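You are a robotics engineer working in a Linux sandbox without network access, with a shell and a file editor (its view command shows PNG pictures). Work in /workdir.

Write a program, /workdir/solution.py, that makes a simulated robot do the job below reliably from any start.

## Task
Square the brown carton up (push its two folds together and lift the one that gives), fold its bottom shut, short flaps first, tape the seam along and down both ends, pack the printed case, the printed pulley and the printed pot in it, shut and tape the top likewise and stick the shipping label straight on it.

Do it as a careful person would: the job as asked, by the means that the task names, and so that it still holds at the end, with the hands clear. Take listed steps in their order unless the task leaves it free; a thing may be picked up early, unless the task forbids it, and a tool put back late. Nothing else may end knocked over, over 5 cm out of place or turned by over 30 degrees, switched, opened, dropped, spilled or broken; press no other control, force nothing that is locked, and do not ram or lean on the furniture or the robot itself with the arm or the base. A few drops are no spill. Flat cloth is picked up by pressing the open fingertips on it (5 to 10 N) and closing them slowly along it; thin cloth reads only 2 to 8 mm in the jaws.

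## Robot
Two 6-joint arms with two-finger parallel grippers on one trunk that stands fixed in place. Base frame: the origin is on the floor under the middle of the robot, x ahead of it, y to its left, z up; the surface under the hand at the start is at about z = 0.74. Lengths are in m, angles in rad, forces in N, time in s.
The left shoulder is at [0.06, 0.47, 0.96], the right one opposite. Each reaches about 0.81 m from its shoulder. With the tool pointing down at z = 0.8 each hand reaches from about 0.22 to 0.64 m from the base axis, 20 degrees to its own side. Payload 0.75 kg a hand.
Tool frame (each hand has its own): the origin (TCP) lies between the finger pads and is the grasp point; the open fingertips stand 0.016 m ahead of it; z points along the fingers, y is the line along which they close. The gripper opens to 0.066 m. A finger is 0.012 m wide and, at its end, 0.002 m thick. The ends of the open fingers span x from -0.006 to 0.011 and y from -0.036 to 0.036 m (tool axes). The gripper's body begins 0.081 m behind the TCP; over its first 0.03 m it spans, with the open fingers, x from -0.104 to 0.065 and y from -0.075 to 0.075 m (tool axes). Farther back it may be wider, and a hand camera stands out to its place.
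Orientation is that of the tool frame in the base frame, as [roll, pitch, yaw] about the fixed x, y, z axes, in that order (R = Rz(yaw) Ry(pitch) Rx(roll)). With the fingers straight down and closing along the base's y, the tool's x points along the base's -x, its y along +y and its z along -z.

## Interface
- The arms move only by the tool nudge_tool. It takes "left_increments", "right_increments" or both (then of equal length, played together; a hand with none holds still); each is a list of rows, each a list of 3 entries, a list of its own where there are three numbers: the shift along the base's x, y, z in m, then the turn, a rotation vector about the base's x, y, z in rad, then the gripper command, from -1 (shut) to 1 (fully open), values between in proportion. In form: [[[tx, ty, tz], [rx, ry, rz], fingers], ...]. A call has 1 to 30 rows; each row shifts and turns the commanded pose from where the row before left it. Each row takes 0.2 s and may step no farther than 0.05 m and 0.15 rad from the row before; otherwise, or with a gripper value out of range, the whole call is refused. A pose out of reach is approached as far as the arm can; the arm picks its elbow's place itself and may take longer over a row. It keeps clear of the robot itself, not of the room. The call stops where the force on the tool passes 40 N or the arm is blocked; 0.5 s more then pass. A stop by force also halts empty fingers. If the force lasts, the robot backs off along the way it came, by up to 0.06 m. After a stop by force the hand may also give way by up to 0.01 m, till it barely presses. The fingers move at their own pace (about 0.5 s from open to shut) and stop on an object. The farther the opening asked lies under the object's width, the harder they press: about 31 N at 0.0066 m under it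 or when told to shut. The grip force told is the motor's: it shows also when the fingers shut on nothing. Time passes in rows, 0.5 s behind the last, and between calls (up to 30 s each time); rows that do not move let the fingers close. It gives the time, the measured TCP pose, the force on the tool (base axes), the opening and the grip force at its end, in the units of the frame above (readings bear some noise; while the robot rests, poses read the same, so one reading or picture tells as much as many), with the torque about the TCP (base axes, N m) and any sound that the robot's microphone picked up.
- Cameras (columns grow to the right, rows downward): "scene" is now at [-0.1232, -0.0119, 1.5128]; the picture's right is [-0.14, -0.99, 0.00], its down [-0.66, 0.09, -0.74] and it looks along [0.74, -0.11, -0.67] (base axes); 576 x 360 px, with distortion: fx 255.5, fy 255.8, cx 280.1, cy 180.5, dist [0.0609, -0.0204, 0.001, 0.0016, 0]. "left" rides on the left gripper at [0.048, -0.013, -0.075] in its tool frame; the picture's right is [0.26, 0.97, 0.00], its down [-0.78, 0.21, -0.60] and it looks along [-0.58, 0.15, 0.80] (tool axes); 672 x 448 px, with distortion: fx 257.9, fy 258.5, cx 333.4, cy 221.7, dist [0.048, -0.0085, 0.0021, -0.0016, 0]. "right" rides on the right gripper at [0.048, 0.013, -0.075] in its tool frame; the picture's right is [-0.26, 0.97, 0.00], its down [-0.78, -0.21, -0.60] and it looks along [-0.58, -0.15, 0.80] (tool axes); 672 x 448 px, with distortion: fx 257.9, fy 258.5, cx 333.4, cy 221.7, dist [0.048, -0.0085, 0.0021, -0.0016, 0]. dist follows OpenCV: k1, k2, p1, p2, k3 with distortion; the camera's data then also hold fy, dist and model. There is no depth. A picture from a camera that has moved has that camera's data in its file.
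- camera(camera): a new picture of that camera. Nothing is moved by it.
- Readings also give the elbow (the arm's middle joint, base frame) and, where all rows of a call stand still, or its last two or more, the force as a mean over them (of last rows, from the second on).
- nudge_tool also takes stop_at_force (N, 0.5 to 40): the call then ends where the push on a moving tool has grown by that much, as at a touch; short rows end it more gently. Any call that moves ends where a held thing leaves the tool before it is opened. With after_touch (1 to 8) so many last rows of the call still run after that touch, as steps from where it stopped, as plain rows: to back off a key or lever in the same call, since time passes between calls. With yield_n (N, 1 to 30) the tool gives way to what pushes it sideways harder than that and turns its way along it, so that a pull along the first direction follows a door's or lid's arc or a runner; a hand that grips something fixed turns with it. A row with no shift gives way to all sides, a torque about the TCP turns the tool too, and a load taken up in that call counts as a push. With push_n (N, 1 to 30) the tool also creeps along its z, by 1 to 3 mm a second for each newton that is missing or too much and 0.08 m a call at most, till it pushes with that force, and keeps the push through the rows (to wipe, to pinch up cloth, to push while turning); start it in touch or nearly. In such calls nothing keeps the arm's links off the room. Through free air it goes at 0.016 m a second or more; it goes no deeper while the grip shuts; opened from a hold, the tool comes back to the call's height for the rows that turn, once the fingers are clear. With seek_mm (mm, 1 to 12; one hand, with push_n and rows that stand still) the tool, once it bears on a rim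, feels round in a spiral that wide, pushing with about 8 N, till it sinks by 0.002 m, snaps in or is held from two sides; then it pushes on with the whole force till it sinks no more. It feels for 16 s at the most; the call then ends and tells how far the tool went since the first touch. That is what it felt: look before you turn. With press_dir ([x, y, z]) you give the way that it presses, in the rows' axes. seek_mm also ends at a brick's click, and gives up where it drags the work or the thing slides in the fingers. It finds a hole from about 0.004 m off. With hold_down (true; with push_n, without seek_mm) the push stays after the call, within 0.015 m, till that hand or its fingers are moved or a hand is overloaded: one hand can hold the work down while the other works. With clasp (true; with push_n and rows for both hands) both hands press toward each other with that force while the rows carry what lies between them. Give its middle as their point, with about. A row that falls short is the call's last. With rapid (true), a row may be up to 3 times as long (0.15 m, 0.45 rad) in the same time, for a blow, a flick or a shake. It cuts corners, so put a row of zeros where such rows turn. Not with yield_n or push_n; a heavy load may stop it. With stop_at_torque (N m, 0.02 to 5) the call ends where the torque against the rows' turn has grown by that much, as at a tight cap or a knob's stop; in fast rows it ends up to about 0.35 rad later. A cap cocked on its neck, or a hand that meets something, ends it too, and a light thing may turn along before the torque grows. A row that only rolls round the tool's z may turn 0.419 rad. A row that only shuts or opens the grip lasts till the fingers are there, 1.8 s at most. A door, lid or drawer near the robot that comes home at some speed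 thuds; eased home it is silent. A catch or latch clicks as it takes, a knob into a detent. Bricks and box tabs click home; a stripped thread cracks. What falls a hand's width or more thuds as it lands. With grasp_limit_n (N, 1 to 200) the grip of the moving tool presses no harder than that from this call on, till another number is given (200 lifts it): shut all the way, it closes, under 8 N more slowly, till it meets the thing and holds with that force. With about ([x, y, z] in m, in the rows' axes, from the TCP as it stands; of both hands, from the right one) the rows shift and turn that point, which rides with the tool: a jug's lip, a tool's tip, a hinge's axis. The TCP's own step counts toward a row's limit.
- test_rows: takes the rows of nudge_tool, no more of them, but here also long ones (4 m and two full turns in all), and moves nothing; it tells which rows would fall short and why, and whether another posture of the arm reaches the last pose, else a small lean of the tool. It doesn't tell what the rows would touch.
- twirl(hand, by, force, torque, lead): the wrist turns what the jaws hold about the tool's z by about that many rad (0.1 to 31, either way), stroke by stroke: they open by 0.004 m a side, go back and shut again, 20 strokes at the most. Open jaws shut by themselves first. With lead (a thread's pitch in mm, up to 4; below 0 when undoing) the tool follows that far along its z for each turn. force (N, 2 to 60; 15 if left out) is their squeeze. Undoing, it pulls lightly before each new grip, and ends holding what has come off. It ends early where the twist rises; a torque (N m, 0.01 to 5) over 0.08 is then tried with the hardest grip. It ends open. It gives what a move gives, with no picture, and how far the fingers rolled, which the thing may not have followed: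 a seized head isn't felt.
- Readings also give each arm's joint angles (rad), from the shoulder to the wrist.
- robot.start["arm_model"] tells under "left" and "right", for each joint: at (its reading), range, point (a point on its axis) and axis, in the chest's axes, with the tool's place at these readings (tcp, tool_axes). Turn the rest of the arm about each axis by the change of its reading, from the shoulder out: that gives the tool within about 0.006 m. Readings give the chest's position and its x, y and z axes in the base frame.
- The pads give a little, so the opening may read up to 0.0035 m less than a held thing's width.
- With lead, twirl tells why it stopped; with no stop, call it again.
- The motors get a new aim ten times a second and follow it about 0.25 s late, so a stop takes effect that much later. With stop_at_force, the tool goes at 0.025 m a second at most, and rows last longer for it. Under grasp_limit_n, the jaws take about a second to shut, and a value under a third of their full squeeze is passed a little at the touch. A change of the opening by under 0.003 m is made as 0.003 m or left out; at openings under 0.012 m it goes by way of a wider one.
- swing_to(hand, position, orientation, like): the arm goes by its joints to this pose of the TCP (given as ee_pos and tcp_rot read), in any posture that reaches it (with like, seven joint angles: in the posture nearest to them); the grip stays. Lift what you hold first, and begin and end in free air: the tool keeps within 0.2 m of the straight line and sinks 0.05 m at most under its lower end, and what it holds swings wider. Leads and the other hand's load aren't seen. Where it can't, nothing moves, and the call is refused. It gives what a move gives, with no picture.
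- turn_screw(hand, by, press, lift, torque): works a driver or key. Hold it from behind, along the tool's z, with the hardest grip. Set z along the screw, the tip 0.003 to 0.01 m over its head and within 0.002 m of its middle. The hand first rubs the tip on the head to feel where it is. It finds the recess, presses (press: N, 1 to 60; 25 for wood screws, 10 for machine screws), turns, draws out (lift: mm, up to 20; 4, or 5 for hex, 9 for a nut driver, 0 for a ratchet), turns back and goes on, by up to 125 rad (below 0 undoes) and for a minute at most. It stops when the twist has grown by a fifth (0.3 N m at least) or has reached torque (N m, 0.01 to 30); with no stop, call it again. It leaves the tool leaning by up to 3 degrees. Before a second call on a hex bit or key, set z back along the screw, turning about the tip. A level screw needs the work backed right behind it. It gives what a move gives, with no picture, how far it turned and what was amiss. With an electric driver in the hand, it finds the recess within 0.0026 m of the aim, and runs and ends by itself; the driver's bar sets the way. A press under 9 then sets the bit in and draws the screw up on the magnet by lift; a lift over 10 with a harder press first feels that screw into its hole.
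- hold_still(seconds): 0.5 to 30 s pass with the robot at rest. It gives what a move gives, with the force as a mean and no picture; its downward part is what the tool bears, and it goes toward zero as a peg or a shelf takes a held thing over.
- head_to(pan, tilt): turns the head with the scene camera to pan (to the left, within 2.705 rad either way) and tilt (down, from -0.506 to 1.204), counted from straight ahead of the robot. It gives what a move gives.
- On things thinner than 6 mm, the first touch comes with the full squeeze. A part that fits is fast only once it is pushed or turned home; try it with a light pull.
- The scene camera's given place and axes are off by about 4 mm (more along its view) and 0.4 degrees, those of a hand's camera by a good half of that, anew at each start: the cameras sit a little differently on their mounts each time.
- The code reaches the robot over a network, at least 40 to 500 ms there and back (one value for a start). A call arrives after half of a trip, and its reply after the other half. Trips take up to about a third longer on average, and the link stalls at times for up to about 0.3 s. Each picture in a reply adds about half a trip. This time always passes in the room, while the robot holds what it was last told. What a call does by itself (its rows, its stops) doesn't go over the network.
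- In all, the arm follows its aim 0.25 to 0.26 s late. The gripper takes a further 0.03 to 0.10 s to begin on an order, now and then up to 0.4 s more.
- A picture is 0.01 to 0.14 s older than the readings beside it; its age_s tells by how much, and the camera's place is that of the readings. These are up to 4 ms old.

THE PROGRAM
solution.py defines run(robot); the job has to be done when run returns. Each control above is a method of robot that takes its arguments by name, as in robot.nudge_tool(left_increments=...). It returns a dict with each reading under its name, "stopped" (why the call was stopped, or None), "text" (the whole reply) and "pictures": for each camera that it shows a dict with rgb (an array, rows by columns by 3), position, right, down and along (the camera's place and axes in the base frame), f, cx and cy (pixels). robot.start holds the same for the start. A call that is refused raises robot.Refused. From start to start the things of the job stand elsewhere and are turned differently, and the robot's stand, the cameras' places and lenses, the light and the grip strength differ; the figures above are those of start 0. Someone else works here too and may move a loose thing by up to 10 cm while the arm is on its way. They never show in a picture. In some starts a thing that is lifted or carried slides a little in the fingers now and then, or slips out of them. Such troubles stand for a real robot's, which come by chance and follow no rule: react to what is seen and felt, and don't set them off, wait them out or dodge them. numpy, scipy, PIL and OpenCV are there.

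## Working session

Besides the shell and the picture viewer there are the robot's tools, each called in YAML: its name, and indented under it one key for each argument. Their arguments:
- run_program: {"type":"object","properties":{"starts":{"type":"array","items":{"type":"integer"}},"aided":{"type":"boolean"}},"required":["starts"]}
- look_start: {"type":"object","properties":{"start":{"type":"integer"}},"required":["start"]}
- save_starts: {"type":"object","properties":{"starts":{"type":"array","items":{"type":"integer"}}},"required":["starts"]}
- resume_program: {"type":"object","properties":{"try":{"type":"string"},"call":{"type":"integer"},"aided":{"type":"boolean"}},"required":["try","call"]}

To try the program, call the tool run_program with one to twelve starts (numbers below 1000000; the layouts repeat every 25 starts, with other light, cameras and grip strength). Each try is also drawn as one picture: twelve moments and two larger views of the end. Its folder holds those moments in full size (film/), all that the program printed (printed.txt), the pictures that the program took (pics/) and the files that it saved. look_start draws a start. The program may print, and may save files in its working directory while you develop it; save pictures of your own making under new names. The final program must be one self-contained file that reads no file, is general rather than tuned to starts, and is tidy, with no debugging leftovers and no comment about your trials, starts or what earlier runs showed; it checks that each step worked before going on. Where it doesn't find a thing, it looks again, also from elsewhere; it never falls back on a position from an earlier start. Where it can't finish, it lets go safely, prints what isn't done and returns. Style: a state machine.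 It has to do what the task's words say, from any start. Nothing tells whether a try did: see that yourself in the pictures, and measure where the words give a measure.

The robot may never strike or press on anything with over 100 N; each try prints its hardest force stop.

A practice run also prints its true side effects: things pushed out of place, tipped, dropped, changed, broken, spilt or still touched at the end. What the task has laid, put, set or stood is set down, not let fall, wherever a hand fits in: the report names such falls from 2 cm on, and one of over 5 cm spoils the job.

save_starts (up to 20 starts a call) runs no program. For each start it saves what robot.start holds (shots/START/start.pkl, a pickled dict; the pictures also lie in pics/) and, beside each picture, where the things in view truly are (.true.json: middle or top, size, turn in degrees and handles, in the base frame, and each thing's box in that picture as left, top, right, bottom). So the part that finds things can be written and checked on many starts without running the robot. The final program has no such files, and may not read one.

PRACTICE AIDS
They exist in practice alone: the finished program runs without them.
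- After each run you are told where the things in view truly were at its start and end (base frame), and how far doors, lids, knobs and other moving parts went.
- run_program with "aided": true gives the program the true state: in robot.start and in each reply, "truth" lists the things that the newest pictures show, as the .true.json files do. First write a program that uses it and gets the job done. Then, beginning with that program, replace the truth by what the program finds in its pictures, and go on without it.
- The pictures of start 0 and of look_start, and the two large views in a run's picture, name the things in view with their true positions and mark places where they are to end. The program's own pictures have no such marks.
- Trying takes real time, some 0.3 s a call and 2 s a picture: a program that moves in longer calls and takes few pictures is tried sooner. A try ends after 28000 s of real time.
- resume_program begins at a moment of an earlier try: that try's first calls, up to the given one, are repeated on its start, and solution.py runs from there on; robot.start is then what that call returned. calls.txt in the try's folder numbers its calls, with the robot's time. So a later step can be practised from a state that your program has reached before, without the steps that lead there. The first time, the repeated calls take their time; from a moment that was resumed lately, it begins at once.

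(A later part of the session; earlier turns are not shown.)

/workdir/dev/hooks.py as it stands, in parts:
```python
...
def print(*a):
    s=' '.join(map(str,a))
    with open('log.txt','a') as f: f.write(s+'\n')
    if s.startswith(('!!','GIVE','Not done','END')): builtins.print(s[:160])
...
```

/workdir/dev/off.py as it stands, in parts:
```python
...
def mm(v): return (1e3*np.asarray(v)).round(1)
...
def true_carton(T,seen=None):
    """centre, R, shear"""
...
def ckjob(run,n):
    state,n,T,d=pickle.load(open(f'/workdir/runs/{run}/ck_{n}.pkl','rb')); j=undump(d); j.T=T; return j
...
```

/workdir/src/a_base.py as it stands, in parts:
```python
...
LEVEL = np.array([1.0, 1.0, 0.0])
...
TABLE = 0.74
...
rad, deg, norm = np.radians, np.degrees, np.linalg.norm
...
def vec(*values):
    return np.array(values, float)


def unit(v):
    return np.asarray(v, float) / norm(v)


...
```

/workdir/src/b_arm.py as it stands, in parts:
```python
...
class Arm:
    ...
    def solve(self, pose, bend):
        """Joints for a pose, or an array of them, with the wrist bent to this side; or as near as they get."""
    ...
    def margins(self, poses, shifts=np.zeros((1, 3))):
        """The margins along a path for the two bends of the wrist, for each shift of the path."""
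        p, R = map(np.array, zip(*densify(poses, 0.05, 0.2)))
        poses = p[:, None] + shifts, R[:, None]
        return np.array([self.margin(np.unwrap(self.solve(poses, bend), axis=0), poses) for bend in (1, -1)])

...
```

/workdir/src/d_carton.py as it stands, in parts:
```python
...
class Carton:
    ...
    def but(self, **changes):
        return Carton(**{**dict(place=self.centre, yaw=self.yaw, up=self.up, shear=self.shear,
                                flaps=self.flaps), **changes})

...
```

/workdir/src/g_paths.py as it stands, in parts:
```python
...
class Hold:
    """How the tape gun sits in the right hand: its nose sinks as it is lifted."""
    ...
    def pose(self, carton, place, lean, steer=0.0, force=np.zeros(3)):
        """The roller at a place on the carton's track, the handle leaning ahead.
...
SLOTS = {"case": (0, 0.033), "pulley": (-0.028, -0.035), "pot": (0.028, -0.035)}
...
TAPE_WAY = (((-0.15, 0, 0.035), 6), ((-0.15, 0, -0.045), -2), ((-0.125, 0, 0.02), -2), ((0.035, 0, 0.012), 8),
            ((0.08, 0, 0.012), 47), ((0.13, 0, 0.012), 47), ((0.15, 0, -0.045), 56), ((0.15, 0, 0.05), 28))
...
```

run_program:
  starts: [217,220,221,222,223,225,230,231,235,240,243,244]

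```text
start 217: the program ran to its end; ended at 862 s after 524 calls; force stops 0; side effects: none; picture: runs/153_start217/film.png
truly, at the start (base frame, m): brown carton middle [0.487, 0.028, 0.742], turned -90.0 degrees; printed case middle [0.452, 0.44, 0.763], turned -142.0 degrees; brown carton inside top [0.442, 0.028, 0.818], turned -90.0 degrees; printed pulley middle [0.503, 0.36, 0.764], turned -148.0 degrees; printed pot middle [0.554, 0.28, 0.769], turned -148.0 degrees; shipping label middle [0.658, -0.211, 0.815], turned -103.0 degrees; brown carton back bottom flap middle [0.398, -0.122, 0.751], turned to 0.0 degrees (shut 90.0, open 0.0); brown carton front bottom flap middle [0.398, 0.028, 0.742], turned to 0.0 degrees (shut 90.0, open 0.0); brown carton left bottom flap middle [0.402, 0.063, 0.748], turned to 0.0 degrees (shut 90.0, open 0.0); brown carton back wall middle [0.487, -0.122, 0.751], turned to 178.0 degrees (shut 90.0, open 0.0); brown carton left wall middle [0.487, 0.063, 0.748], turned to 2.0 degrees (shut 90.0, open 0.0); brown carton back top flap middle [0.576, -0.122, 0.751], turned to 0.0 degrees (shut 90.0, open 0.0); brown carton front top flap middle [0.576, 0.028, 0.742], turned to 0.0 degrees (shut 90.0, open 0.0); brown carton left top flap middle [0.572, 0.063, 0.748], turned to 0.0 degrees (shut 90.0, open 0.0); parts board middle [0.503, 0.36, 0.744], turned -148.0 degrees; label feeder middle [0.683, -0.217, 0.777], turned -103.0 degrees
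truly, at the end (base frame, m): brown carton middle [0.418, -0.063, 0.792], turned 153.0 degrees; shipping label middle [0.429, -0.016, 0.845], turned -117.0 degrees
truly, parts that move: brown carton back bottom flap turns from 90 (shut) to 0 (open) degrees: 0 at the start, -6.6 to 90.5 on the way, 90.1 at the end; brown carton front bottom flap turns from 90 (shut) to 0 (open) degrees: 0 at the start, -2.7 to 90.8 on the way, 90.2 at the end; brown carton left bottom flap turns from 90 (shut) to 0 (open) degrees: 0 at the start, 0 to 172 on the way, 89.9 at the end; brown carton back wall turns from 90 (shut) to 0 (open) degrees: 178 at the start, 45 to 178 on the way, 92 at the end; brown carton left wall turns from 90 (shut) to 0 (open) degrees: 2 at the start, 2 to 135 on the way, 88 at the end; brown carton back top flap turns from 90 (shut) to 0 (open) degrees: 0 at the start, -0.7 to 90.5 on the way, 90.4 at the end; brown carton front top flap turns from 90 (shut) to 0 (open) degrees: 0 at the start, -0.4 to 90.4 on the way, 90.3 at the end; brown carton left top flap turns from 90 (shut) to 0 (open) degrees: 0 at the start, 0 to 172 on the way, 92.3 at the end

start 220: the program ran to its end; ended at 813 s after 519 calls; force stops 0; side effects: none; picture: runs/153_start220/film.png
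truly, at the start (base frame, m): brown carton middle [0.434, -0.011, 0.742], turned -108.0 degrees; printed case middle [0.376, 0.247, 0.763], turned -36.0 degrees; brown carton inside top [0.392, 0.003, 0.818], turned -108.0 degrees; printed pulley middle [0.439, 0.317, 0.764], turned -42.0 degrees; printed pot middle [0.502, 0.388, 0.769], turned -42.0 degrees; shipping label middle [0.613, -0.273, 0.815], turned -68.0 degrees; brown carton back bottom flap middle [0.304, -0.126, 0.751], turned to 0.0 degrees (shut 90.0, open 0.0); brown carton back wall middle [0.388, -0.154, 0.751], turned to 178.0 degrees (shut 90.0, open 0.0); parts board middle [0.439, 0.317, 0.744], turned -42.0 degrees; brown carton front bottom flap middle [0.35, 0.016, 0.742], turned to 0.0 degrees (shut 90.0, open 0.0); brown carton left bottom flap middle [0.364, 0.049, 0.748], turned to 0.0 degrees (shut 90.0, open 0.0); brown carton left wall middle [0.445, 0.022, 0.748], turned to 2.0 degrees (shut 90.0, open 0.0); brown carton back top flap middle [0.473, -0.181, 0.751], turned to 0.0 degrees (shut 90.0, open 0.0); brown carton front top flap middle [0.519, -0.038, 0.742], turned to 0.0 degrees (shut 90.0, open 0.0); brown carton left top flap middle [0.526, -0.004, 0.748], turned to 0.0 degrees (shut 90.0, open 0.0); label feeder middle [0.637, -0.263, 0.777], turned -68.0 degrees
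truly, at the end (base frame, m): brown carton middle [0.399, -0.139, 0.792], turned 150.0 degrees; shipping label middle [0.411, -0.086, 0.845], turned -120.0 degrees; red tape gun middle [0.447, -0.441, 0.769], turned 11.0 degrees
truly, parts that move: brown carton back bottom flap turns from 90 (shut) to 0 (open) degrees: 0 at the start, -6.8 to 90.4 on the way, 90.1 at the end; brown carton back wall turns from 90 (shut) to 0 (open) degrees: 178 at the start, 45 to 178 on the way, 92.4 at the end; brown carton front bottom flap turns from 90 (shut) to 0 (open) degrees: 0 at the start, -2.4 to 90.4 on the way, 90.1 at the end; brown carton left bottom flap turns from 90 (shut) to 0 (open) degrees: 0 at the start, 0 to 172 on the way, 89.8 at the end; brown carton left wall turns from 90 (shut) to 0 (open) degrees: 2 at the start, 2 to 135 on the way, 87.6 at the end; brown carton back top flap turns from 90 (shut) to 0 (open) degrees: 0 at the start, -0.7 to 90.5 on the way, 90.3 at the end; brown carton front top flap turns from 90 (shut) to 0 (open) degrees: 0 at the start, -2.4 to 90.4 on the way, 90.2 at the end; brown carton left top flap turns from 90 (shut) to 0 (open) degrees: 0 at the start, 0 to 172 on the way, 93.9 at the end

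start 221: the program ran to its end; ended at 1039 s after 671 calls; force stops 0; side effects: none; picture: runs/153_start221/film.png
truly, at the start (base frame, m): brown carton middle [0.435, -0.026, 0.742], turned -93.0 degrees; printed case middle [0.563, 0.261, 0.763], turned 80.0 degrees; brown carton inside top [0.39, -0.024, 0.818], turned -93.0 degrees; printed pulley middle [0.472, 0.288, 0.764], turned 74.0 degrees; printed pot middle [0.381, 0.314, 0.769], turned 74.0 degrees; shipping label middle [0.612, -0.232, 0.815], turned -101.0 degrees; brown carton front bottom flap middle [0.346, -0.021, 0.742], turned to 0.0 degrees (shut 90.0, open 0.0); brown carton left bottom flap middle [0.352, 0.014, 0.748], turned to 0.0 degrees (shut 90.0, open 0.0); brown carton back bottom flap middle [0.337, -0.171, 0.751], turned to 0.0 degrees (shut 90.0, open 0.0); brown carton left wall middle [0.437, 0.009, 0.748], turned to 2.0 degrees (shut 90.0, open 0.0); brown carton back wall middle [0.426, -0.176, 0.751], turned to 178.0 degrees (shut 90.0, open 0.0); brown carton left top flap middle [0.522, 0.004, 0.748], turned to 0.0 degrees (shut 90.0, open 0.0); brown carton front top flap middle [0.524, -0.032, 0.742], turned to 0.0 degrees (shut 90.0, open 0.0); brown carton back top flap middle [0.515, -0.181, 0.751], turned to 0.0 degrees (shut 90.0, open 0.0); parts board middle [0.472, 0.288, 0.744], turned 74.0 degrees; label feeder middle [0.638, -0.237, 0.777], turned -101.0 degrees
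truly, at the end (base frame, m): brown carton middle [0.393, -0.118, 0.792], turned 149.0 degrees; shipping label middle [0.395, -0.068, 0.845], turned -122.0 degrees; red tape gun middle [0.442, -0.453, 0.769], turned -12.0 degrees
truly, parts that move: brown carton front bottom flap turns from 90 (shut) to 0 (open) degrees: 0 at the start, -3.8 to 90.4 on the way, 90 at the end; brown carton left bottom flap turns from 90 (shut) to 0 (open) degrees: 0 at the start, 0 to 172 on the way, 89.8 at the end; brown carton back bottom flap turns from 90 (shut) to 0 (open) degrees: 0 at the start, -6.8 to 90.4 on the way, 90.1 at the end; brown carton left wall turns from 90 (shut) to 0 (open) degrees: 2 at the start, 2 to 135 on the way, 87.6 at the end; brown carton back wall turns from 90 (shut) to 0 (open) degrees: 178 at the start, 45 to 178 on the way, 92.4 at the end; brown carton left top flap turns from 90 (shut) to 0 (open) degrees: 0 at the start, 0 to 172 on the way, 94.1 at the end; brown carton front top flap turns from 90 (shut) to 0 (open) degrees: 0 at the start, -1.1 to 90.4 on the way, 90.3 at the end; brown carton back top flap turns from 90 (shut) to 0 (open) degrees: 0 at the start, 0 to 90.4 on the way, 90.2 at the end

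start 222: the program ran to its end; ended at 842 s after 514 calls; force stops 0; side effects: none; picture: runs/153_start222/film.png
truly, at the start (base frame, m): brown carton middle [0.471, -0.026, 0.742], turned -113.0 degrees; printed case middle [0.397, 0.407, 0.763], turned -140.0 degrees; brown carton inside top [0.43, -0.009, 0.818], turned -113.0 degrees; printed pulley middle [0.451, 0.328, 0.764], turned -146.0 degrees; printed pot middle [0.504, 0.25, 0.769], turned -146.0 degrees; shipping label middle [0.619, -0.264, 0.815], turned -89.0 degrees; parts board middle [0.451, 0.328, 0.744], turned -146.0 degrees; brown carton back bottom flap middle [0.331, -0.13, 0.751], turned to 0.0 degrees (shut 90.0, open 0.0); brown carton back wall middle [0.413, -0.164, 0.751], turned to 178.0 degrees (shut 90.0, open 0.0); brown carton front bottom flap middle [0.389, 0.008, 0.742], turned to 0.0 degrees (shut 90.0, open 0.0); brown carton left bottom flap middle [0.407, 0.039, 0.748], turned to 0.0 degrees (shut 90.0, open 0.0); brown carton back top flap middle [0.495, -0.199, 0.751], turned to 0.0 degrees (shut 90.0, open 0.0); brown carton left wall middle [0.485, 0.006, 0.748], turned to 2.0 degrees (shut 90.0, open 0.0); brown carton front top flap middle [0.553, -0.061, 0.742], turned to 0.0 degrees (shut 90.0, open 0.0); brown carton left top flap middle [0.563, -0.027, 0.748], turned to 0.0 degrees (shut 90.0, open 0.0); label feeder middle [0.645, -0.264, 0.777], turned -89.0 degrees
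truly, at the end (base frame, m): brown carton middle [0.396, -0.143, 0.792], turned 150.0 degrees; shipping label middle [0.402, -0.093, 0.845], turned -120.0 degrees; red tape gun middle [0.471, -0.431, 0.769], turned -9.0 degrees
truly, parts that move: brown carton back bottom flap turns from 90 (shut) to 0 (open) degrees: 0 at the start, -7.4 to 90.4 on the way, 90.1 at the end; brown carton back wall turns from 90 (shut) to 0 (open) degrees: 178 at the start, 45 to 178 on the way, 92.5 at the end; brown carton front bottom flap turns from 90 (shut) to 0 (open) degrees: 0 at the start, -5.9 to 90.4 on the way, 90 at the end; brown carton left bottom flap turns from 90 (shut) to 0 (open) degrees: 0 at the start, 0 to 172 on the way, 89.8 at the end; brown carton back top flap turns from 90 (shut) to 0 (open) degrees: 0 at the start, -0.6 to 90.4 on the way, 90.2 at the end; brown carton left wall turns from 90 (shut) to 0 (open) degrees: 2 at the start, 2 to 135 on the way, 87.5 at the end; brown carton front top flap turns from 90 (shut) to 0 (open) degrees: 0 at the start, -1.3 to 90.4 on the way, 90.4 at the end; brown carton left top flap turns from 90 (shut) to 0 (open) degrees: 0 at the start, 0 to 172 on the way, 91.1 at the end

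start 223: the program ran to its end; ended at 857 s after 515 calls; force stops 1, the hardest at 40 N; side effects: none; picture: runs/153_start223/film.png
truly, at the start (base frame, m): brown carton middle [0.428, 0.001, 0.742], turned -84.0 degrees; printed case middle [0.592, 0.214, 0.763], turned -10.0 degrees; brown carton inside top [0.384, -0.003, 0.818], turned -84.0 degrees; printed pulley middle [0.618, 0.305, 0.764], turned -16.0 degrees; printed pot middle [0.644, 0.396, 0.769], turned -16.0 degrees; shipping label middle [0.615, -0.245, 0.815], turned -76.0 degrees; brown carton front bottom flap middle [0.34, -0.007, 0.742], turned to 0.0 degrees (shut 90.0, open 0.0); brown carton left bottom flap middle [0.34, 0.028, 0.748], turned to 0.0 degrees (shut 90.0, open 0.0); brown carton back bottom flap middle [0.354, -0.157, 0.751], turned to 0.0 degrees (shut 90.0, open 0.0); brown carton left wall middle [0.424, 0.036, 0.748], turned to 2.0 degrees (shut 90.0, open 0.0); brown carton back wall middle [0.443, -0.148, 0.751], turned to 178.0 degrees (shut 90.0, open 0.0); brown carton left top flap middle [0.509, 0.045, 0.748], turned to 0.0 degrees (shut 90.0, open 0.0); brown carton front top flap middle [0.516, 0.01, 0.742], turned to 0.0 degrees (shut 90.0, open 0.0); brown carton back top flap middle [0.531, -0.139, 0.751], turned to 0.0 degrees (shut 90.0, open 0.0); parts board middle [0.618, 0.305, 0.744], turned -16.0 degrees
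truly, at the end (base frame, m): brown carton middle [0.375, -0.154, 0.792], turned 149.0 degrees; shipping label middle [0.386, -0.108, 0.845], turned -122.0 degrees; red tape gun middle [0.443, -0.426, 0.769], turned -5.0 degrees
truly, parts that move: brown carton front bottom flap turns from 90 (shut) to 0 (open) degrees: 0 at the start, -2 to 90.8 on the way, 90 at the end; brown carton left bottom flap turns from 90 (shut) to 0 (open) degrees: 0 at the start, 0 to 172 on the way, 89.9 at the end; brown carton back bottom flap turns from 90 (shut) to 0 (open) degrees: 0 at the start, -6.8 to 90.6 on the way, 90.1 at the end; brown carton left wall turns from 90 (shut) to 0 (open) degrees: 2 at the start, 2 to 135 on the way, 87.8 at the end; brown carton back wall turns from 90 (shut) to 0 (open) degrees: 178 at the start, 45 to 178 on the way, 92.2 at the end; brown carton left top flap turns from 90 (shut) to 0 (open) degrees: 0 at the start, 0 to 172 on the way, 93 at the end; brown carton front top flap turns from 90 (shut) to 0 (open) degrees: 0 at the start, -1.4 to 90.4 on the way, 90.4 at the end; brown carton back top flap turns from 90 (shut) to 0 (open) degrees: 0 at the start, -0.8 to 90.5 on the way, 90.2 at the end

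start 225: the program ran to its end; ended at 1127 s after 712 calls; force stops 0; side effects: none; picture: runs/153_start225/film.png
truly, at the start (base frame, m): printed case middle [0.451, 0.305, 0.763], turned -118.0 degrees; brown carton inside top [0.385, -0.055, 0.818], turned -85.0 degrees; printed pulley middle [0.53, 0.253, 0.764], turned -124.0 degrees; printed pot middle [0.609, 0.201, 0.769], turned -124.0 degrees; shipping label middle [0.61, -0.303, 0.815], turned -103.0 degrees; brown carton back bottom flap middle [0.352, -0.208, 0.751], turned to 0.0 degrees (shut 90.0, open 0.0); brown carton front bottom flap middle [0.341, -0.059, 0.742], turned to 0.0 degrees (shut 90.0, open 0.0); brown carton back wall middle [0.441, -0.201, 0.751], turned to 178.0 degrees (shut 90.0, open 0.0); brown carton left bottom flap middle [0.342, -0.023, 0.748], turned to 0.0 degrees (shut 90.0, open 0.0); brown carton left wall middle [0.426, -0.017, 0.748], turned to 2.0 degrees (shut 90.0, open 0.0); brown carton back top flap middle [0.53, -0.194, 0.751], turned to 0.0 degrees (shut 90.0, open 0.0); brown carton front top flap middle [0.518, -0.045, 0.742], turned to 0.0 degrees (shut 90.0, open 0.0); brown carton left top flap middle [0.511, -0.01, 0.748], turned to 0.0 degrees (shut 90.0, open 0.0); label feeder middle [0.635, -0.309, 0.777], turned -103.0 degrees
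truly, at the end (base frame, m): brown carton middle [0.443, -0.176, 0.792], turned 152.0 degrees; shipping label middle [0.454, -0.129, 0.845], turned -121.0 degrees; red tape gun middle [0.499, -0.505, 0.769], turned -1.0 degrees
truly, parts that move: brown carton back bottom flap turns from 90 (shut) to 0 (open) degrees: 0 at the start, -7.2 to 90.4 on the way, 90.1 at the end; brown carton front bottom flap turns from 90 (shut) to 0 (open) degrees: 0 at the start, -5.4 to 90.5 on the way, 90 at the end; brown carton back wall turns from 90 (shut) to 0 (open) degrees: 178 at the start, 45 to 178 on the way, 92.4 at the end; brown carton left bottom flap turns from 90 (shut) to 0 (open) degrees: 0 at the start, 0 to 172 on the way, 89.7 at the end; brown carton left wall turns from 90 (shut) to 0 (open) degrees: 2 at the start, 2 to 135 on the way, 87.6 at the end; brown carton back top flap turns from 90 (shut) to 0 (open) degrees: 0 at the start, -0.7 to 90.4 on the way, 90.2 at the end; brown carton front top flap turns from 90 (shut) to 0 (open) degrees: 0 at the start, -0.5 to 90.3 on the way, 90 at the end; brown carton left top flap turns from 90 (shut) to 0 (open) degrees: 0 at the start, 0 to 172 on the way, 90.9 at the end
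take_gun: an arm was stopped: stopped in row 5 (right hand): the held thing left the tool; the commanded pose is now the measured one
dab_label: the left arm cannot reach there
smooth_label: the left arm cannot reach there
smooth_label: the left arm cannot reach there
smooth_label: the left arm cannot reach there
smooth_label: the left arm cannot reach there
smooth_label: the left arm cannot reach there
smooth_label: the left arm cannot reach there
smooth_label: the left arm cannot reach there
smooth_label: the left arm cannot reach there
smooth_label: the left arm cannot reach there
smooth_label: the left arm cannot reach there
smooth_label: the left arm cannot reach there
smooth_label: the left arm cannot reach there
smooth_label: the left arm cannot reach there
smooth_label: the left arm cannot reach there
smooth_label: the left arm cannot reach there
Not done: stick the label on.

start 230: the program ran to its end; ended at 978 s after 630 calls; force stops 1, the hardest at 40 N; side effects: none; picture: runs/153_start230/film.png
truly, at the start (base frame, m): brown carton middle [0.377, 0.071, 0.742], turned -113.0 degrees; printed case middle [0.564, 0.456, 0.763], turned 137.0 degrees; brown carton inside top [0.335, 0.088, 0.818], turned -113.0 degrees; printed pulley middle [0.493, 0.394, 0.764], turned 131.0 degrees; printed pot middle [0.422, 0.331, 0.769], turned 131.0 degrees; shipping label middle [0.565, -0.132, 0.815], turned -97.0 degrees; brown carton back bottom flap middle [0.237, -0.033, 0.751], turned to 0.0 degrees (shut 90.0, open 0.0); brown carton back wall middle [0.318, -0.067, 0.751], turned to 178.0 degrees (shut 90.0, open 0.0); brown carton front bottom flap middle [0.295, 0.105, 0.742], turned to 0.0 degrees (shut 90.0, open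 0.0); brown carton left bottom flap middle [0.312, 0.136, 0.748], turned to 0.0 degrees (shut 90.0, open 0.0); brown carton left wall middle [0.39, 0.103, 0.748], turned to 2.0 degrees (shut 90.0, open 0.0); brown carton back top flap middle [0.4, -0.102, 0.751], turned to 0.0 degrees (shut 90.0, open 0.0); brown carton front top flap middle [0.458, 0.036, 0.742], turned to 0.0 degrees (shut 90.0, open 0.0); brown carton left top flap middle [0.469, 0.07, 0.748], turned to 0.0 degrees (shut 90.0, open 0.0); parts board middle [0.493, 0.394, 0.744], turned 131.0 degrees; label feeder middle [0.591, -0.136, 0.777], turned -97.0 degrees
truly, at the end (base frame, m): brown carton middle [0.326, -0.065, 0.792], turned 148.0 degrees; shipping label middle [0.565, -0.132, 0.815], turned -97.0 degrees
truly, parts that move: brown carton back bottom flap turns from 90 (shut) to 0 (open) degrees: 0 at the start, -3.6 to 91.2 on the way, 90.3 at the end; brown carton back wall turns from 90 (shut) to 0 (open) degrees: 178 at the start, 45 to 178 on the way, 89.9 at the end; brown carton front bottom flap turns from 90 (shut) to 0 (open) degrees: 0 at the start, -2.6 to 91.1 on the way, 90.3 at the end; brown carton left bottom flap turns from 90 (shut) to 0 (open) degrees: 0 at the start, 0 to 172 on the way, 90.8 at the end; brown carton left wall turns from 90 (shut) to 0 (open) degrees: 2 at the start, 2 to 135 on the way, 90 at the end; brown carton back top flap turns from 90 (shut) to 0 (open) degrees: 0 at the start, -1 to 90.9 on the way, 90.8 at the end; brown carton front top flap turns from 90 (shut) to 0 (open) degrees: 0 at the start, -1.9 to 90.8 on the way, 90.6 at the end; brown carton left top flap turns from 90 (shut) to 0 (open) degrees: 0 at the start, 0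 to 172 on the way, 97.2 at the end
tape_second_half: the right arm cannot follow its path
tape_second_half: the right arm cannot follow its path
recover: the right arm cannot follow its path
recover: the right arm cannot follow its path
recover: the right arm cannot follow its path
recover: the right arm cannot follow its path
recover: the right arm cannot follow its path
recover: the right arm cannot follow its path
recover: the right arm cannot follow its path
recover: the right arm cannot follow its path
recover: the right arm cannot follow its path
recover: the right arm cannot follow its path
recover: the right arm cannot follow its path
recover: the right arm cannot follow its path
recover: the right arm cannot follow its path
recover: the right arm cannot follow its path
recover: the right arm cannot follow its path
Not done: shut and tape the top, stick the label on.

start 231: the program ran to its end; ended at 1173 s after 720 calls; force stops 0; side effects: none; picture: runs/153_start231/film.png
truly, at the start (base frame, m): brown carton middle [0.372, -0.017, 0.742], turned 6.0 degrees; printed case middle [0.364, 0.386, 0.763], turned -105.0 degrees; brown carton inside top [0.377, -0.062, 0.818], turned 6.0 degrees; printed pulley middle [0.452, 0.352, 0.764], turned -111.0 degrees; printed pot middle [0.541, 0.318, 0.769], turned -111.0 degrees; shipping label middle [0.616, -0.232, 0.815], turned -81.0 degrees; brown carton left bottom flap middle [0.346, -0.105, 0.748], turned to 0.0 degrees (shut 90.0, open 0.0); brown carton left wall middle [0.337, -0.021, 0.748], turned to 2.0 degrees (shut 90.0, open 0.0); brown carton front bottom flap middle [0.381, -0.106, 0.742], turned to 0.0 degrees (shut 90.0, open 0.0); parts board middle [0.452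, 0.352, 0.744], turned -111.0 degrees; brown carton left top flap middle [0.329, 0.064, 0.748], turned to 0.0 degrees (shut 90.0, open 0.0); brown carton front top flap middle [0.364, 0.071, 0.742], turned to 0.0 degrees (shut 90.0, open 0.0); brown carton back bottom flap middle [0.53, -0.091, 0.751], turned to 0.0 degrees (shut 90.0, open 0.0); brown carton back wall middle [0.521, -0.003, 0.751], turned to 178.0 degrees (shut 90.0, open 0.0); brown carton back top flap middle [0.513, 0.086, 0.751], turned to 0.0 degrees (shut 90.0, open 0.0); label feeder middle [0.642, -0.228, 0.777], turned -81.0 degrees
truly, at the end (base frame, m): brown carton middle [0.407, -0.148, 0.792], turned 153.0 degrees; printed case middle [0.462, -0.052, 0.758], turned -116.0 degrees; printed pulley middle [0.413, -0.105, 0.76], turned 122.0 degrees; printed pot middle [0.458, -0.129, 0.767], turned 138.0 degrees; shipping label middle [0.616, -0.232, 0.815], turned -81.0 degrees; brown carton front top flap middle [0.407, -0.147, 0.881], turned to 1.3 degrees (shut 90.0, open 0.0); red tape gun middle [0.477, -0.473, 0.769], turned 15.0 degrees; parts board middle [0.452, 0.352, 0.744], turned -111.0 degrees
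truly, parts that move: brown carton left bottom flap turns from 90 (shut) to 0 (open) degrees: 0 at the start, 0 to 172 on the way, 89.7 at the end; brown carton left wall turns from 90 (shut) to 0 (open) degrees: 2 at the start, 2 to 135 on the way, 88.3 at the end; brown carton front bottom flap turns from 90 (shut) to 0 (open) degrees: 0 at the start, -3.2 to 90.6 on the way, 89.9 at the end; brown carton left top flap turns from 90 (shut) to 0 (open) degrees: 0 at the start, 0 to 132.7 on the way, 80 at the end; brown carton front top flap turns from 90 (shut) to 0 (open) degrees: 0 at the start, 0 to 3.2 on the way, 1.3 at the end; brown carton back bottom flap turns from 90 (shut) to 0 (open) degrees: 0 at the start, -7.1 to 90.5 on the way, 89.9 at the end; brown carton back wall turns from 90 (shut) to 0 (open) degrees: 178 at the start, 45 to 178 on the way, 91.7 at the end; brown carton back top flap turns from 90 (shut) to 0 (open) degrees: 0 at the start, -1.5 to 5.8 on the way, -1.3 at the end
pick_part: the case is not under the hand
fold_short: a short flap has not gone down
fold_short: a short flap has not gone down
fold_short: a short flap has not gone down
fold_short: a short flap has not gone down
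fold_short: a short flap has not gone down
fold_short: a short flap has not gone down
fold_short: a short flap has not gone down
fold_short: a short flap has not gone down
fold_short: a short flap has not gone down
fold_short: a short flap has not gone down
fold_short: a short flap has not gone down
fold_short: a short flap has not gone down
Not done: shut and tape the top, stick the label on.

start 235: the program ran to its end; ended at 958 s after 540 calls; force stops 0; side effects: none; picture: runs/153_start235/film.png
truly, at the start (base frame, m): brown carton middle [0.49, -0.045, 0.742], turned -98.0 degrees; printed case middle [0.5, 0.238, 0.763], turned 17.0 degrees; brown carton inside top [0.446, -0.039, 0.818], turned -98.0 degrees; printed pulley middle [0.482, 0.331, 0.764], turned 11.0 degrees; printed pot middle [0.463, 0.424, 0.769], turned 11.0 degrees; shipping label middle [0.656, -0.229, 0.815], turned -115.0 degrees; brown carton front bottom flap middle [0.402, -0.033, 0.742], turned to 0.0 degrees (shut 90.0, open 0.0); brown carton left bottom flap middle [0.411, 0.002, 0.748], turned to 0.0 degrees (shut 90.0, open 0.0); brown carton back bottom flap middle [0.381, -0.181, 0.751], turned to 0.0 degrees (shut 90.0, open 0.0); brown carton left wall middle [0.495, -0.01, 0.748], turned to 2.0 degrees (shut 90.0, open 0.0); brown carton back wall middle [0.469, -0.194, 0.751], turned to 178.0 degrees (shut 90.0, open 0.0); brown carton left top flap middle [0.579, -0.022, 0.748], turned to 0.0 degrees (shut 90.0, open 0.0); brown carton front top flap middle [0.578, -0.058, 0.742], turned to 0.0 degrees (shut 90.0, open 0.0); parts board middle [0.482, 0.331, 0.744], turned 11.0 degrees; brown carton back top flap middle [0.557,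 -0.206, 0.751], turned to 0.0 degrees (shut 90.0, open 0.0); label feeder middle [0.68, -0.24, 0.777], turned -115.0 degrees
truly, at the end (base frame, m): brown carton middle [0.419, -0.062, 0.792], turned 152.0 degrees; shipping label middle [0.424, -0.016, 0.845], turned -117.0 degrees; red tape gun middle [0.474, -0.428, 0.769], turned 12.0 degrees
truly, parts that move: brown carton front bottom flap turns from 90 (shut) to 0 (open) degrees: 0 at the start, -3.4 to 90.8 on the way, 90.2 at the end; brown carton left bottom flap turns from 90 (shut) to 0 (open) degrees: 0 at the start, 0 to 172 on the way, 89.9 at the end; brown carton back bottom flap turns from 90 (shut) to 0 (open) degrees: 0 at the start, -8.8 to 90.8 on the way, 90.1 at the end; brown carton left wall turns from 90 (shut) to 0 (open) degrees: 2 at the start, 2 to 135 on the way, 88.8 at the end; brown carton back wall turns from 90 (shut) to 0 (open) degrees: 178 at the start, 45 to 178 on the way, 91.2 at the end; brown carton left top flap turns from 90 (shut) to 0 (open) degrees: 0 at the start, 0 to 172 on the way, 92.5 at the end; brown carton front top flap turns from 90 (shut) to 0 (open) degrees: 0 at the start, -0.1 to 90.5 on the way, 90.4 at the end; brown carton back top flap turns from 90 (shut) to 0 (open) degrees: 0 at the start, 0 to 90.6 on the way, 90.3 at the end

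start 240: the program ran to its end; ended at 1116 s after 687 calls; force stops 0; side effects: none; picture: runs/153_start240/film.png
truly, at the start (base frame, m): brown carton middle [0.497, -0.026, 0.742], turned -89.0 degrees; printed case middle [0.69, 0.215, 0.763], turned 67.0 degrees; brown carton inside top [0.453, -0.026, 0.818], turned -89.0 degrees; printed pulley middle [0.607, 0.261, 0.764], turned 61.0 degrees; printed pot middle [0.524, 0.307, 0.769], turned 61.0 degrees; shipping label middle [0.704, -0.215, 0.815], turned -90.0 degrees; brown carton back bottom flap middle [0.41, -0.176, 0.751], turned to 0.0 degrees (shut 90.0, open 0.0); brown carton front bottom flap middle [0.408, -0.026, 0.742], turned to 0.0 degrees (shut 90.0, open 0.0); brown carton left bottom flap middle [0.412, 0.009, 0.748], turned to 0.0 degrees (shut 90.0, open 0.0); brown carton back wall middle [0.499, -0.175, 0.751], turned to 178.0 degrees (shut 90.0, open 0.0); brown carton left wall middle [0.497, 0.01, 0.748], turned to 2.0 degrees (shut 90.0, open 0.0); parts board middle [0.607, 0.261, 0.744], turned 61.0 degrees; brown carton left top flap middle [0.582, 0.01, 0.748], turned to 0.0 degrees (shut 90.0, open 0.0)
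truly, at the end (base frame, m): brown carton middle [0.384, -0.149, 0.792], turned 147.0 degrees; shipping label middle [0.392, -0.102, 0.845], turned -123.0 degrees
truly, parts that move: brown carton back bottom flap turns from 90 (shut) to 0 (open) degrees: 0 at the start, -6 to 90.6 on the way, 90.1 at the end; brown carton front bottom flap turns from 90 (shut) to 0 (open) degrees: 0 at the start, -3.1 to 90.7 on the way, 90 at the end; brown carton left bottom flap turns from 90 (shut) to 0 (open) degrees: 0 at the start, 0 to 172 on the way, 89.7 at the end; brown carton back wall turns from 90 (shut) to 0 (open) degrees: 178 at the start, 45 to 178 on the way, 92.3 at the end; brown carton left wall turns from 90 (shut) to 0 (open) degrees: 2 at the start, 2 to 135 on the way, 87.7 at the end; brown carton left top flap turns from 90 (shut) to 0 (open) degrees: 0 at the start, 0 to 172 on the way, 93 at the end; brown carton back top flap turns from 90 (shut) to 0 (open) degrees: 0 at the start, -0.1 to 90.4 on the way, 90.2 at the end; brown carton front top flap turns from 90 (shut) to 0 (open) degrees: 0 at the start, -1.9 to 90.4 on the way, 90.3 at the end

start 243: the program ran to its end; ended at 1031 s after 566 calls; force stops 0; side effects: none; picture: runs/153_start243/film.png
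truly, at the start (base frame, m): brown carton middle [0.473, 0.035, 0.742], turned -98.0 degrees; printed case middle [0.451, 0.347, 0.763], turned -51.0 degrees; brown carton inside top [0.429, 0.041, 0.818], turned -98.0 degrees; printed pulley middle [0.53, 0.399, 0.764], turned -57.0 degrees; printed pot middle [0.61, 0.45, 0.769], turned -57.0 degrees; shipping label middle [0.616, -0.19, 0.815], turned -104.0 degrees; brown carton back bottom flap middle [0.363, -0.101, 0.751], turned to 0.0 degrees (shut 90.0, open 0.0); brown carton front bottom flap middle [0.385, 0.047, 0.742], turned to 0.0 degrees (shut 90.0, open 0.0); brown carton back wall middle [0.451, -0.114, 0.751], turned to 178.0 degrees (shut 90.0, open 0.0); brown carton left bottom flap middle [0.394, 0.081, 0.748], turned to 0.0 degrees (shut 90.0, open 0.0); brown carton left wall middle [0.478, 0.069, 0.748], turned to 2.0 degrees (shut 90.0, open 0.0); parts board middle [0.53, 0.399, 0.744], turned -57.0 degrees; brown carton back top flap middle [0.539, -0.126, 0.751], turned to 0.0 degrees (shut 90.0, open 0.0); brown carton left top flap middle [0.562, 0.057, 0.748], turned to 0.0 degrees (shut 90.0, open 0.0); brown carton front top flap middle [0.561, 0.022, 0.742], turned to 0.0 degrees (shut 90.0, open 0.0); red tape gun middle [0.469, -0.377, 0.769], turned -11.0 degrees
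truly, at the end (base frame, m): brown carton middle [0.35, -0.033, 0.792], turned 152.0 degrees; shipping label middle [0.352, 0.015, 0.845], turned -119.0 degrees; red tape gun middle [0.477, -0.38, 0.769], turned -11.0 degrees
truly, parts that move: brown carton back bottom flap turns from 90 (shut) to 0 (open) degrees: 0 at the start, -7.6 to 90.5 on the way, 90.1 at the end; brown carton front bottom flap turns from 90 (shut) to 0 (open) degrees: 0 at the start, -2 to 90.6 on the way, 90 at the end; brown carton back wall turns from 90 (shut) to 0 (open) degrees: 178 at the start, 45 to 178 on the way, 92.5 at the end; brown carton left bottom flap turns from 90 (shut) to 0 (open) degrees: 0 at the start, -0.4 to 172 on the way, 89.9 at the end; brown carton left wall turns from 90 (shut) to 0 (open) degrees: 2 at the start, 2 to 135 on the way, 87.5 at the end; brown carton back top flap turns from 90 (shut) to 0 (open) degrees: 0 at the start, -1.5 to 90.5 on the way, 90.3 at the end; brown carton left top flap turns from 90 (shut) to 0 (open) degrees: 0 at the start, 0 to 172 on the way, 95.1 at the end; brown carton front top flap turns from 90 (shut) to 0 (open) degrees: 0 at the start, 0 to 90.5 on the way, 90.4 at the end
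pick_part: the pot is not under the hand

start 244: the program ran to its end; ended at 846 s after 524 calls; force stops 0; side effects: none; picture: runs/153_start244/film.png
truly, at the start (base frame, m): brown carton middle [0.418, 0.105, 0.742], turned -94.0 degrees; printed case middle [0.49, 0.423, 0.763], turned -115.0 degrees; brown carton inside top [0.374, 0.108, 0.818], turned -94.0 degrees; printed pulley middle [0.571, 0.374, 0.764], turned -121.0 degrees; printed pot middle [0.652, 0.325, 0.769], turned -121.0 degrees; shipping label middle [0.667, -0.184, 0.815], turned -108.0 degrees; brown carton back bottom flap middle [0.32, -0.039, 0.751], turned to 0.0 degrees (shut 90.0, open 0.0); brown carton back wall middle [0.409, -0.044, 0.751], turned to 178.0 degrees (shut 90.0, open 0.0); brown carton front bottom flap middle [0.329, 0.111, 0.742], turned to 0.0 degrees (shut 90.0, open 0.0); brown carton left bottom flap middle [0.335, 0.145, 0.748], turned to 0.0 degrees (shut 90.0, open 0.0); brown carton left wall middle [0.42, 0.14, 0.748], turned to 2.0 degrees (shut 90.0, open 0.0); brown carton back top flap middle [0.498, -0.05, 0.751], turned to 0.0 degrees (shut 90.0, open 0.0); brown carton front top flap middle [0.507, 0.1, 0.742], turned to 0.0 degrees (shut 90.0, open 0.0); brown carton left top flap middle [0.505, 0.135, 0.748], turned to 0.0 degrees (shut 90.0, open 0.0); parts board middle [0.571, 0.374, 0.744], turned -121.0 degrees; red tape gun middle [0.441, -0.27, 0.769], turned 3.0 degrees
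truly, at the end (base frame, m): brown carton middle [0.462, -0.06, 0.792], turned 163.0 degrees; shipping label middle [0.464, -0.009, 0.845], turned -108.0 degrees
truly, parts that move: brown carton back bottom flap turns from 90 (shut) to 0 (open) degrees: 0 at the start, -5.9 to 90.4 on the way, 90.1 at the end; brown carton back wall turns from 90 (shut) to 0 (open) degrees: 178 at the start, 45 to 178 on the way, 92.5 at the end; brown carton front bottom flap turns from 90 (shut) to 0 (open) degrees: 0 at the start, -1.7 to 90.5 on the way, 90 at the end; brown carton left bottom flap turns from 90 (shut) to 0 (open) degrees: 0 at the start, 0 to 172 on the way, 89.8 at the end; brown carton left wall turns from 90 (shut) to 0 (open) degrees: 2 at the start, 2 to 135 on the way, 87.5 at the end; brown carton back top flap turns from 90 (shut) to 0 (open) degrees: 0 at the start, -0.7 to 90.4 on the way, 90.2 at the end; brown carton front top flap turns from 90 (shut) to 0 (open) degrees: 0 at the start, -1.4 to 90.4 on the way, 90.4 at the end; brown carton left top flap turns from 90 (shut) to 0 (open) degrees: 0 at the start, 0 to 172 on the way, 94.2 at the end
```

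```bash
cd /workdir; ls runs/153_start231/pics/*.png | xargs -n1 basename | sed 's/.png//' | awk -F_ '$1>300' | head -50 | tr '\n' ' '; grep -n "def short_flap_paths" -A22 src/g_paths.py; grep -n "def holding" -A14 src/g_paths.py; grep -n "PART_SIZES =" -A2 src/e_things.py
```

```text
313_scene 314_scene 319_left 321_left 329_scene 330_scene 331_scene 334_left 336_left 341_scene 346_scene 352_left 354_scene 355_scene 358_left 360_left 365_scene 367_scene 372_left 374_scene 375_scene 378_left 380_left 385_scene 387_scene 392_left 394_scene 397_scene 405_scene 411_scene 425_scene 426_scene 430_scene 444_scene 445_scene 449_scene 463_scene 464_scene 469_scene 477_scene 482_scene 496_scene 497_scene 502_scene 510_scene 514_scene 528_scene 529_scene 535_scene 543_scene 79:def short_flap_paths(carton):
80-    """The inner fingertip of each open hand bends a short flap in, until the hand straddles flap and wall.
81-
82-    If the carton is askew, the hands work nearer to its sharp corners, which squares it.
83-    """
84-    hinge, paths = carton.centre + Carton.SHORT_HINGE * Z, {h: [] for h in HANDS}
85-    corner = np.clip(0.09 * carton.rise @ carton.u, -0.018, 0.018) * carton.rise
86-    for h, (inward, height) in itertools.product(HANDS, (
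87-            (-0.035, 0.1), (-0.025, 0.062), (0, 0.06), (0.026, 0.048), (0.04, 0.025), (0.042, 0), (0.035, -0.03))):
88-        out, late = -side(h) * carton.u, np.interp(inward, (-0.025, 0.026), (0, 1))
89-        lean = -0.21 * out + 0.1 * carton.n if h == "left" else -0.21 * late * out + (0.45 - 0.21 * late) * carton.n
90-        R = axes(lean - Z, carton.n)
91-        inner = vec(0.004, -0.034 * np.sign(R[:, 1] @ out), 0.016)
92-        aside = -side(h) * np.interp(height, (-0.03, 0.025), (0.3, 1)) * corner
93-        paths[h].append(tip_at(hinge + (0.11 - inward) * out + aside + height * Z, R, inner))
94-    return paths
95-
96-
97-def squared(carton):
98-    """The standing carton as folding its short flaps leaves it."""
99-    return carton.but(yaw=carton.yaw + 0.4 * carton.up * rad(90 - carton.shear), shear=90)
100-
101-
233:def holding(name, foot, way, lean, sign):
234-    """The left hand on a part whose foot is at a point. The pot is taken by its wall, to this side of it."""
235-    return tip_at(foot + GRASP_HEIGHT[name] * Z, tilted(way, lean), vec(0.004, 0.023 * sign * (name == "pot"), 0.006))
236-
237-
238-def picking_path(name, foot, way, lean, sign):
239-    return [holding(name, foot + height * Z - back * way, way, lean, sign)
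240-            for height, back in ((0.19, 0.03), (0.09, 0.02), (0.04, 0.005), (0, 0))]
241-
242-
243-def hooking_path(name, foot, yaw):
244-    """The shut left fingers reach behind a part and draw it in; the case by one end, so that it turns."""
245-    out = from_shoulder("left", foot)
246-    along = heading(yaw) if name == "case" else np.cross(Z, out)
247-    along *= np.sign(along @ (0.3 * np.cross(Z, out) - out))
7:PART_SIZES = {"case": (0.081, 0.053, 0.028), "pulley": (0.052, 0.052, 0.03), "pot": (0.054, 0.054, 0.04)}
8-PART_GIRTH = {"case": (0.001, 0.027), "pulley": (0.001, 0.019), "pot": (0.012, 0.036)}    # heights of full width
9-PART_FOOT = TABLE + 0.009
```

View /workdir/runs/153_start231/film.png

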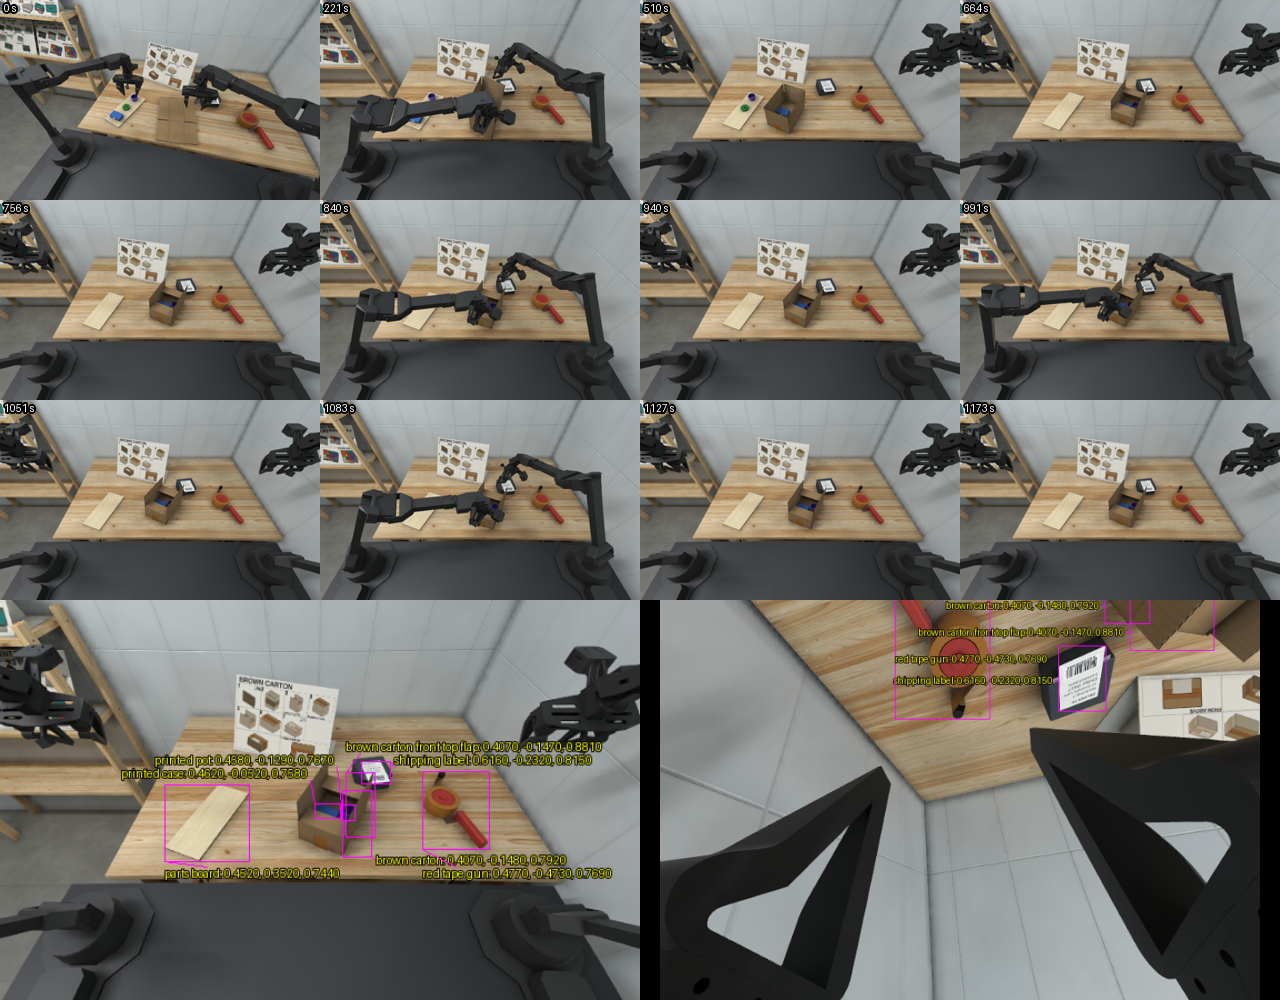

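```bash
cd /workdir; cat > /tmp/t4.py <<'E'
exec(open('/workdir/dev/off.py').read())
import re
R={n:[] for n in SLOTS}
for log in sorted(glob.glob('runs/1[3-4]*/log.txt')):
    run=log.split('/')[1]; L=[l for l in open(log) if l.startswith('==')]
    k=[i for i in range(1,len(L)) if 'check_part' in L[i-1] and 'place_open' in L[i]]
    if not k: continue
    j=ckjob(run,int(re.match(r'== #(\d+)',L[k[-1]])[1])); c,Rc,th=true_carton(j.T); u=unit(Rc[:,0]*LEVEL); u*=np.sign(u@j.carton.u); n=np.cross(Z,u)
    for name in R:
        d=vec(*j.T['printed '+name]['centre'])-c; R[name].append([d@u,d@n*j.slot_side,d[2]+c[2]-TABLE,j.slot_side])
for name,v in R.items():
    v=np.array(v)
    for s in (1,-1):
        w=v[v[:,3]==s][:,:3]; print(name,s,len(w),'med',mm(np.median(w,0)),'p5',mm(np.percentile(w,5,axis=0)),'p95',mm(np.percentile(w,95,axis=0)))
j=ckjob('148_start205',[int(re.match(r'== #(\d+)',l)[1]) for l in open('runs/148_start205/log.txt') if l.startswith('==') and 'tape_second' in l][-1]); a=j.body.arms['right']
print(a.limits.T, a.upper,a.fore,a.hand, j.carton.centre, deg(j.carton.yaw), j.hold.pivot)
K=j.carton.but()
for c,y in (((0.38,0),-25),((0.366,0),-32),((0.38,-0.02),-25),((0.38,0),-18)):
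    k=K.but(place=vec(*c,K.centre[2]),yaw=rad(y)); o=[]
    for st in TAPE_WAY[4:]:
        p=Hold().pose(k,*st); q=a.solve(p,1); o.append('%.2f'%a.margins([p]).max())
    print(c,y,o,a.solve(Hold().pose(k,*TAPE_WAY[6]),1))
E
OMP_NUM_THREADS=1 python3 /tmp/t4.py; grep -n "^def closing" -A22 src/g_paths.py; grep -n "^class Hold" -A32 src/g_paths.py src/f*.py | cut -d- -f3-
```

```text
case 1 33 med [ 3.  31.1 18. ] p5 [-4.7 16.5 18. ] p95 [11.8 34.  18.8]
362:def closing(carton, _):
363-    square = squared(carton)
364-    pushed = square.but(place=square.centre - 0.012 * square.u, yaw=square.yaw - 0.05)      # folding may leave it so
365-    roller = square.lid + corners((-0.14, -0.17, 0.16), (-0.035, 0.035), [-0.068]) @ square.track.T
366-    moves = [("right", [Hold().pose(c, *stage) for stage in TAPE_WAY]) for c in (pushed, square)]
367-    moves += [("left", beside_path(square)), *short_flap_paths(carton).items(), *long_flap_paths(square)]
368-    return np.vstack([shape(carton, square), roller]), moves + (clasp(square, _)[1] if carton.up < 0 else [])
369-
370-
371-def clasp(carton, _):
372-    paths = turning_paths(carton, carton)
373-    return shape(carton), [(h, paths[h][:4] if carton.up < 0 else paths[h][-5:]) for h in HANDS]
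374-
375-
376-def packing(carton, sign):
377-    return shape(carton), [("left", packing_path(carton, name, sign)) for name in SLOTS]
378-
379-
380-def labelling(carton, grasp):
381-    return shape(carton), [("right", laying_path(label_place(carton), grasp)), ("left", smoothing_path(carton))]
src/g_paths.py:124:class Hold:
    """How the tape gun sits in the right hand: its nose sinks as it is lifted."""
    GRASP = vec(-0.061, -0.016, -0.003)
    PIVOT = 52                                      # degrees; the more, the longer the handle lies between the pads
    WEIGHT, GIVE = 4.5, 0.13                        # N, and rad for each N m about the roll's axis

    def __init__(self, pivot=PIVOT, roller=None):
        self.pivot = pivot
        self.R = about_y(-rad(pivot)) * (1, -1, -1)
        self.middle = self.R @ (0.025 * X - self.GRASP)
        self.roller = self.R @ (ROLLER - self.GRASP) if roller is None else roller

    def pose(self, carton, place, lean, steer=0.0, force=np.zeros(3)):
        """The roller at a place on the carton's track, the handle leaning ahead.

        The pads give, so the hand turns farther than the gun when the roller presses.
        """
        G = about_z(-steer) @ axes(-carton.n, -Z * np.cos(rad(lean)) + carton.u * np.sin(rad(lean)))
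        p, R = tip_at(carton.lid + carton.track @ place, G @ self.R.T, self.roller)
        torque = np.cross(R @ self.roller, force) + np.cross(R @ self.middle, self.WEIGHT * Z)
        return p, turn(carton.n, self.GIVE * torque @ carton.n) @ R


def gun_path(gun, roll=0, pivot=Hold.PIVOT):
    """From over the lying gun down to its handle, and up again while its nose stays on the table.

    The wrist is near one end of its roll; `roll` tells which, if that is settled.
    """
    middle, yaw = gun
    grasp = middle + about_z(yaw) @ Hold.GRASP
    askew = wrap(yaw - bearing(from_shoulder("right", grasp)))
    roll = np.copysign(1, roll or askew)
    way = heading(yaw - askew + roll * max(roll * askew, rad(11)))
numpy/_core/fromnumeric.py:3860: RuntimeWarning: Mean of empty slice.
  return _methods._mean(a, axis=axis, dtype=dtype,
numpy/_core/_methods.py:136: RuntimeWarning: invalid value encountered in divide
  ret = um.true_divide(
Traceback (most recent call last):
  File "/tmp/t4.py", line 14, in <module>
    w=v[v[:,3]==s][:,:3]; print(name,s,len(w),'med',mm(np.median(w,0)),'p5',mm(np.percentile(w,5,axis=0)),'p95',mm(np.percentile(w,95,axis=0)))
                                                                               ~~~~~~~~~~~~~^^^^^^^^^^^^
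IndexError: index -1 is out of bounds for axis 0 with size 0
```

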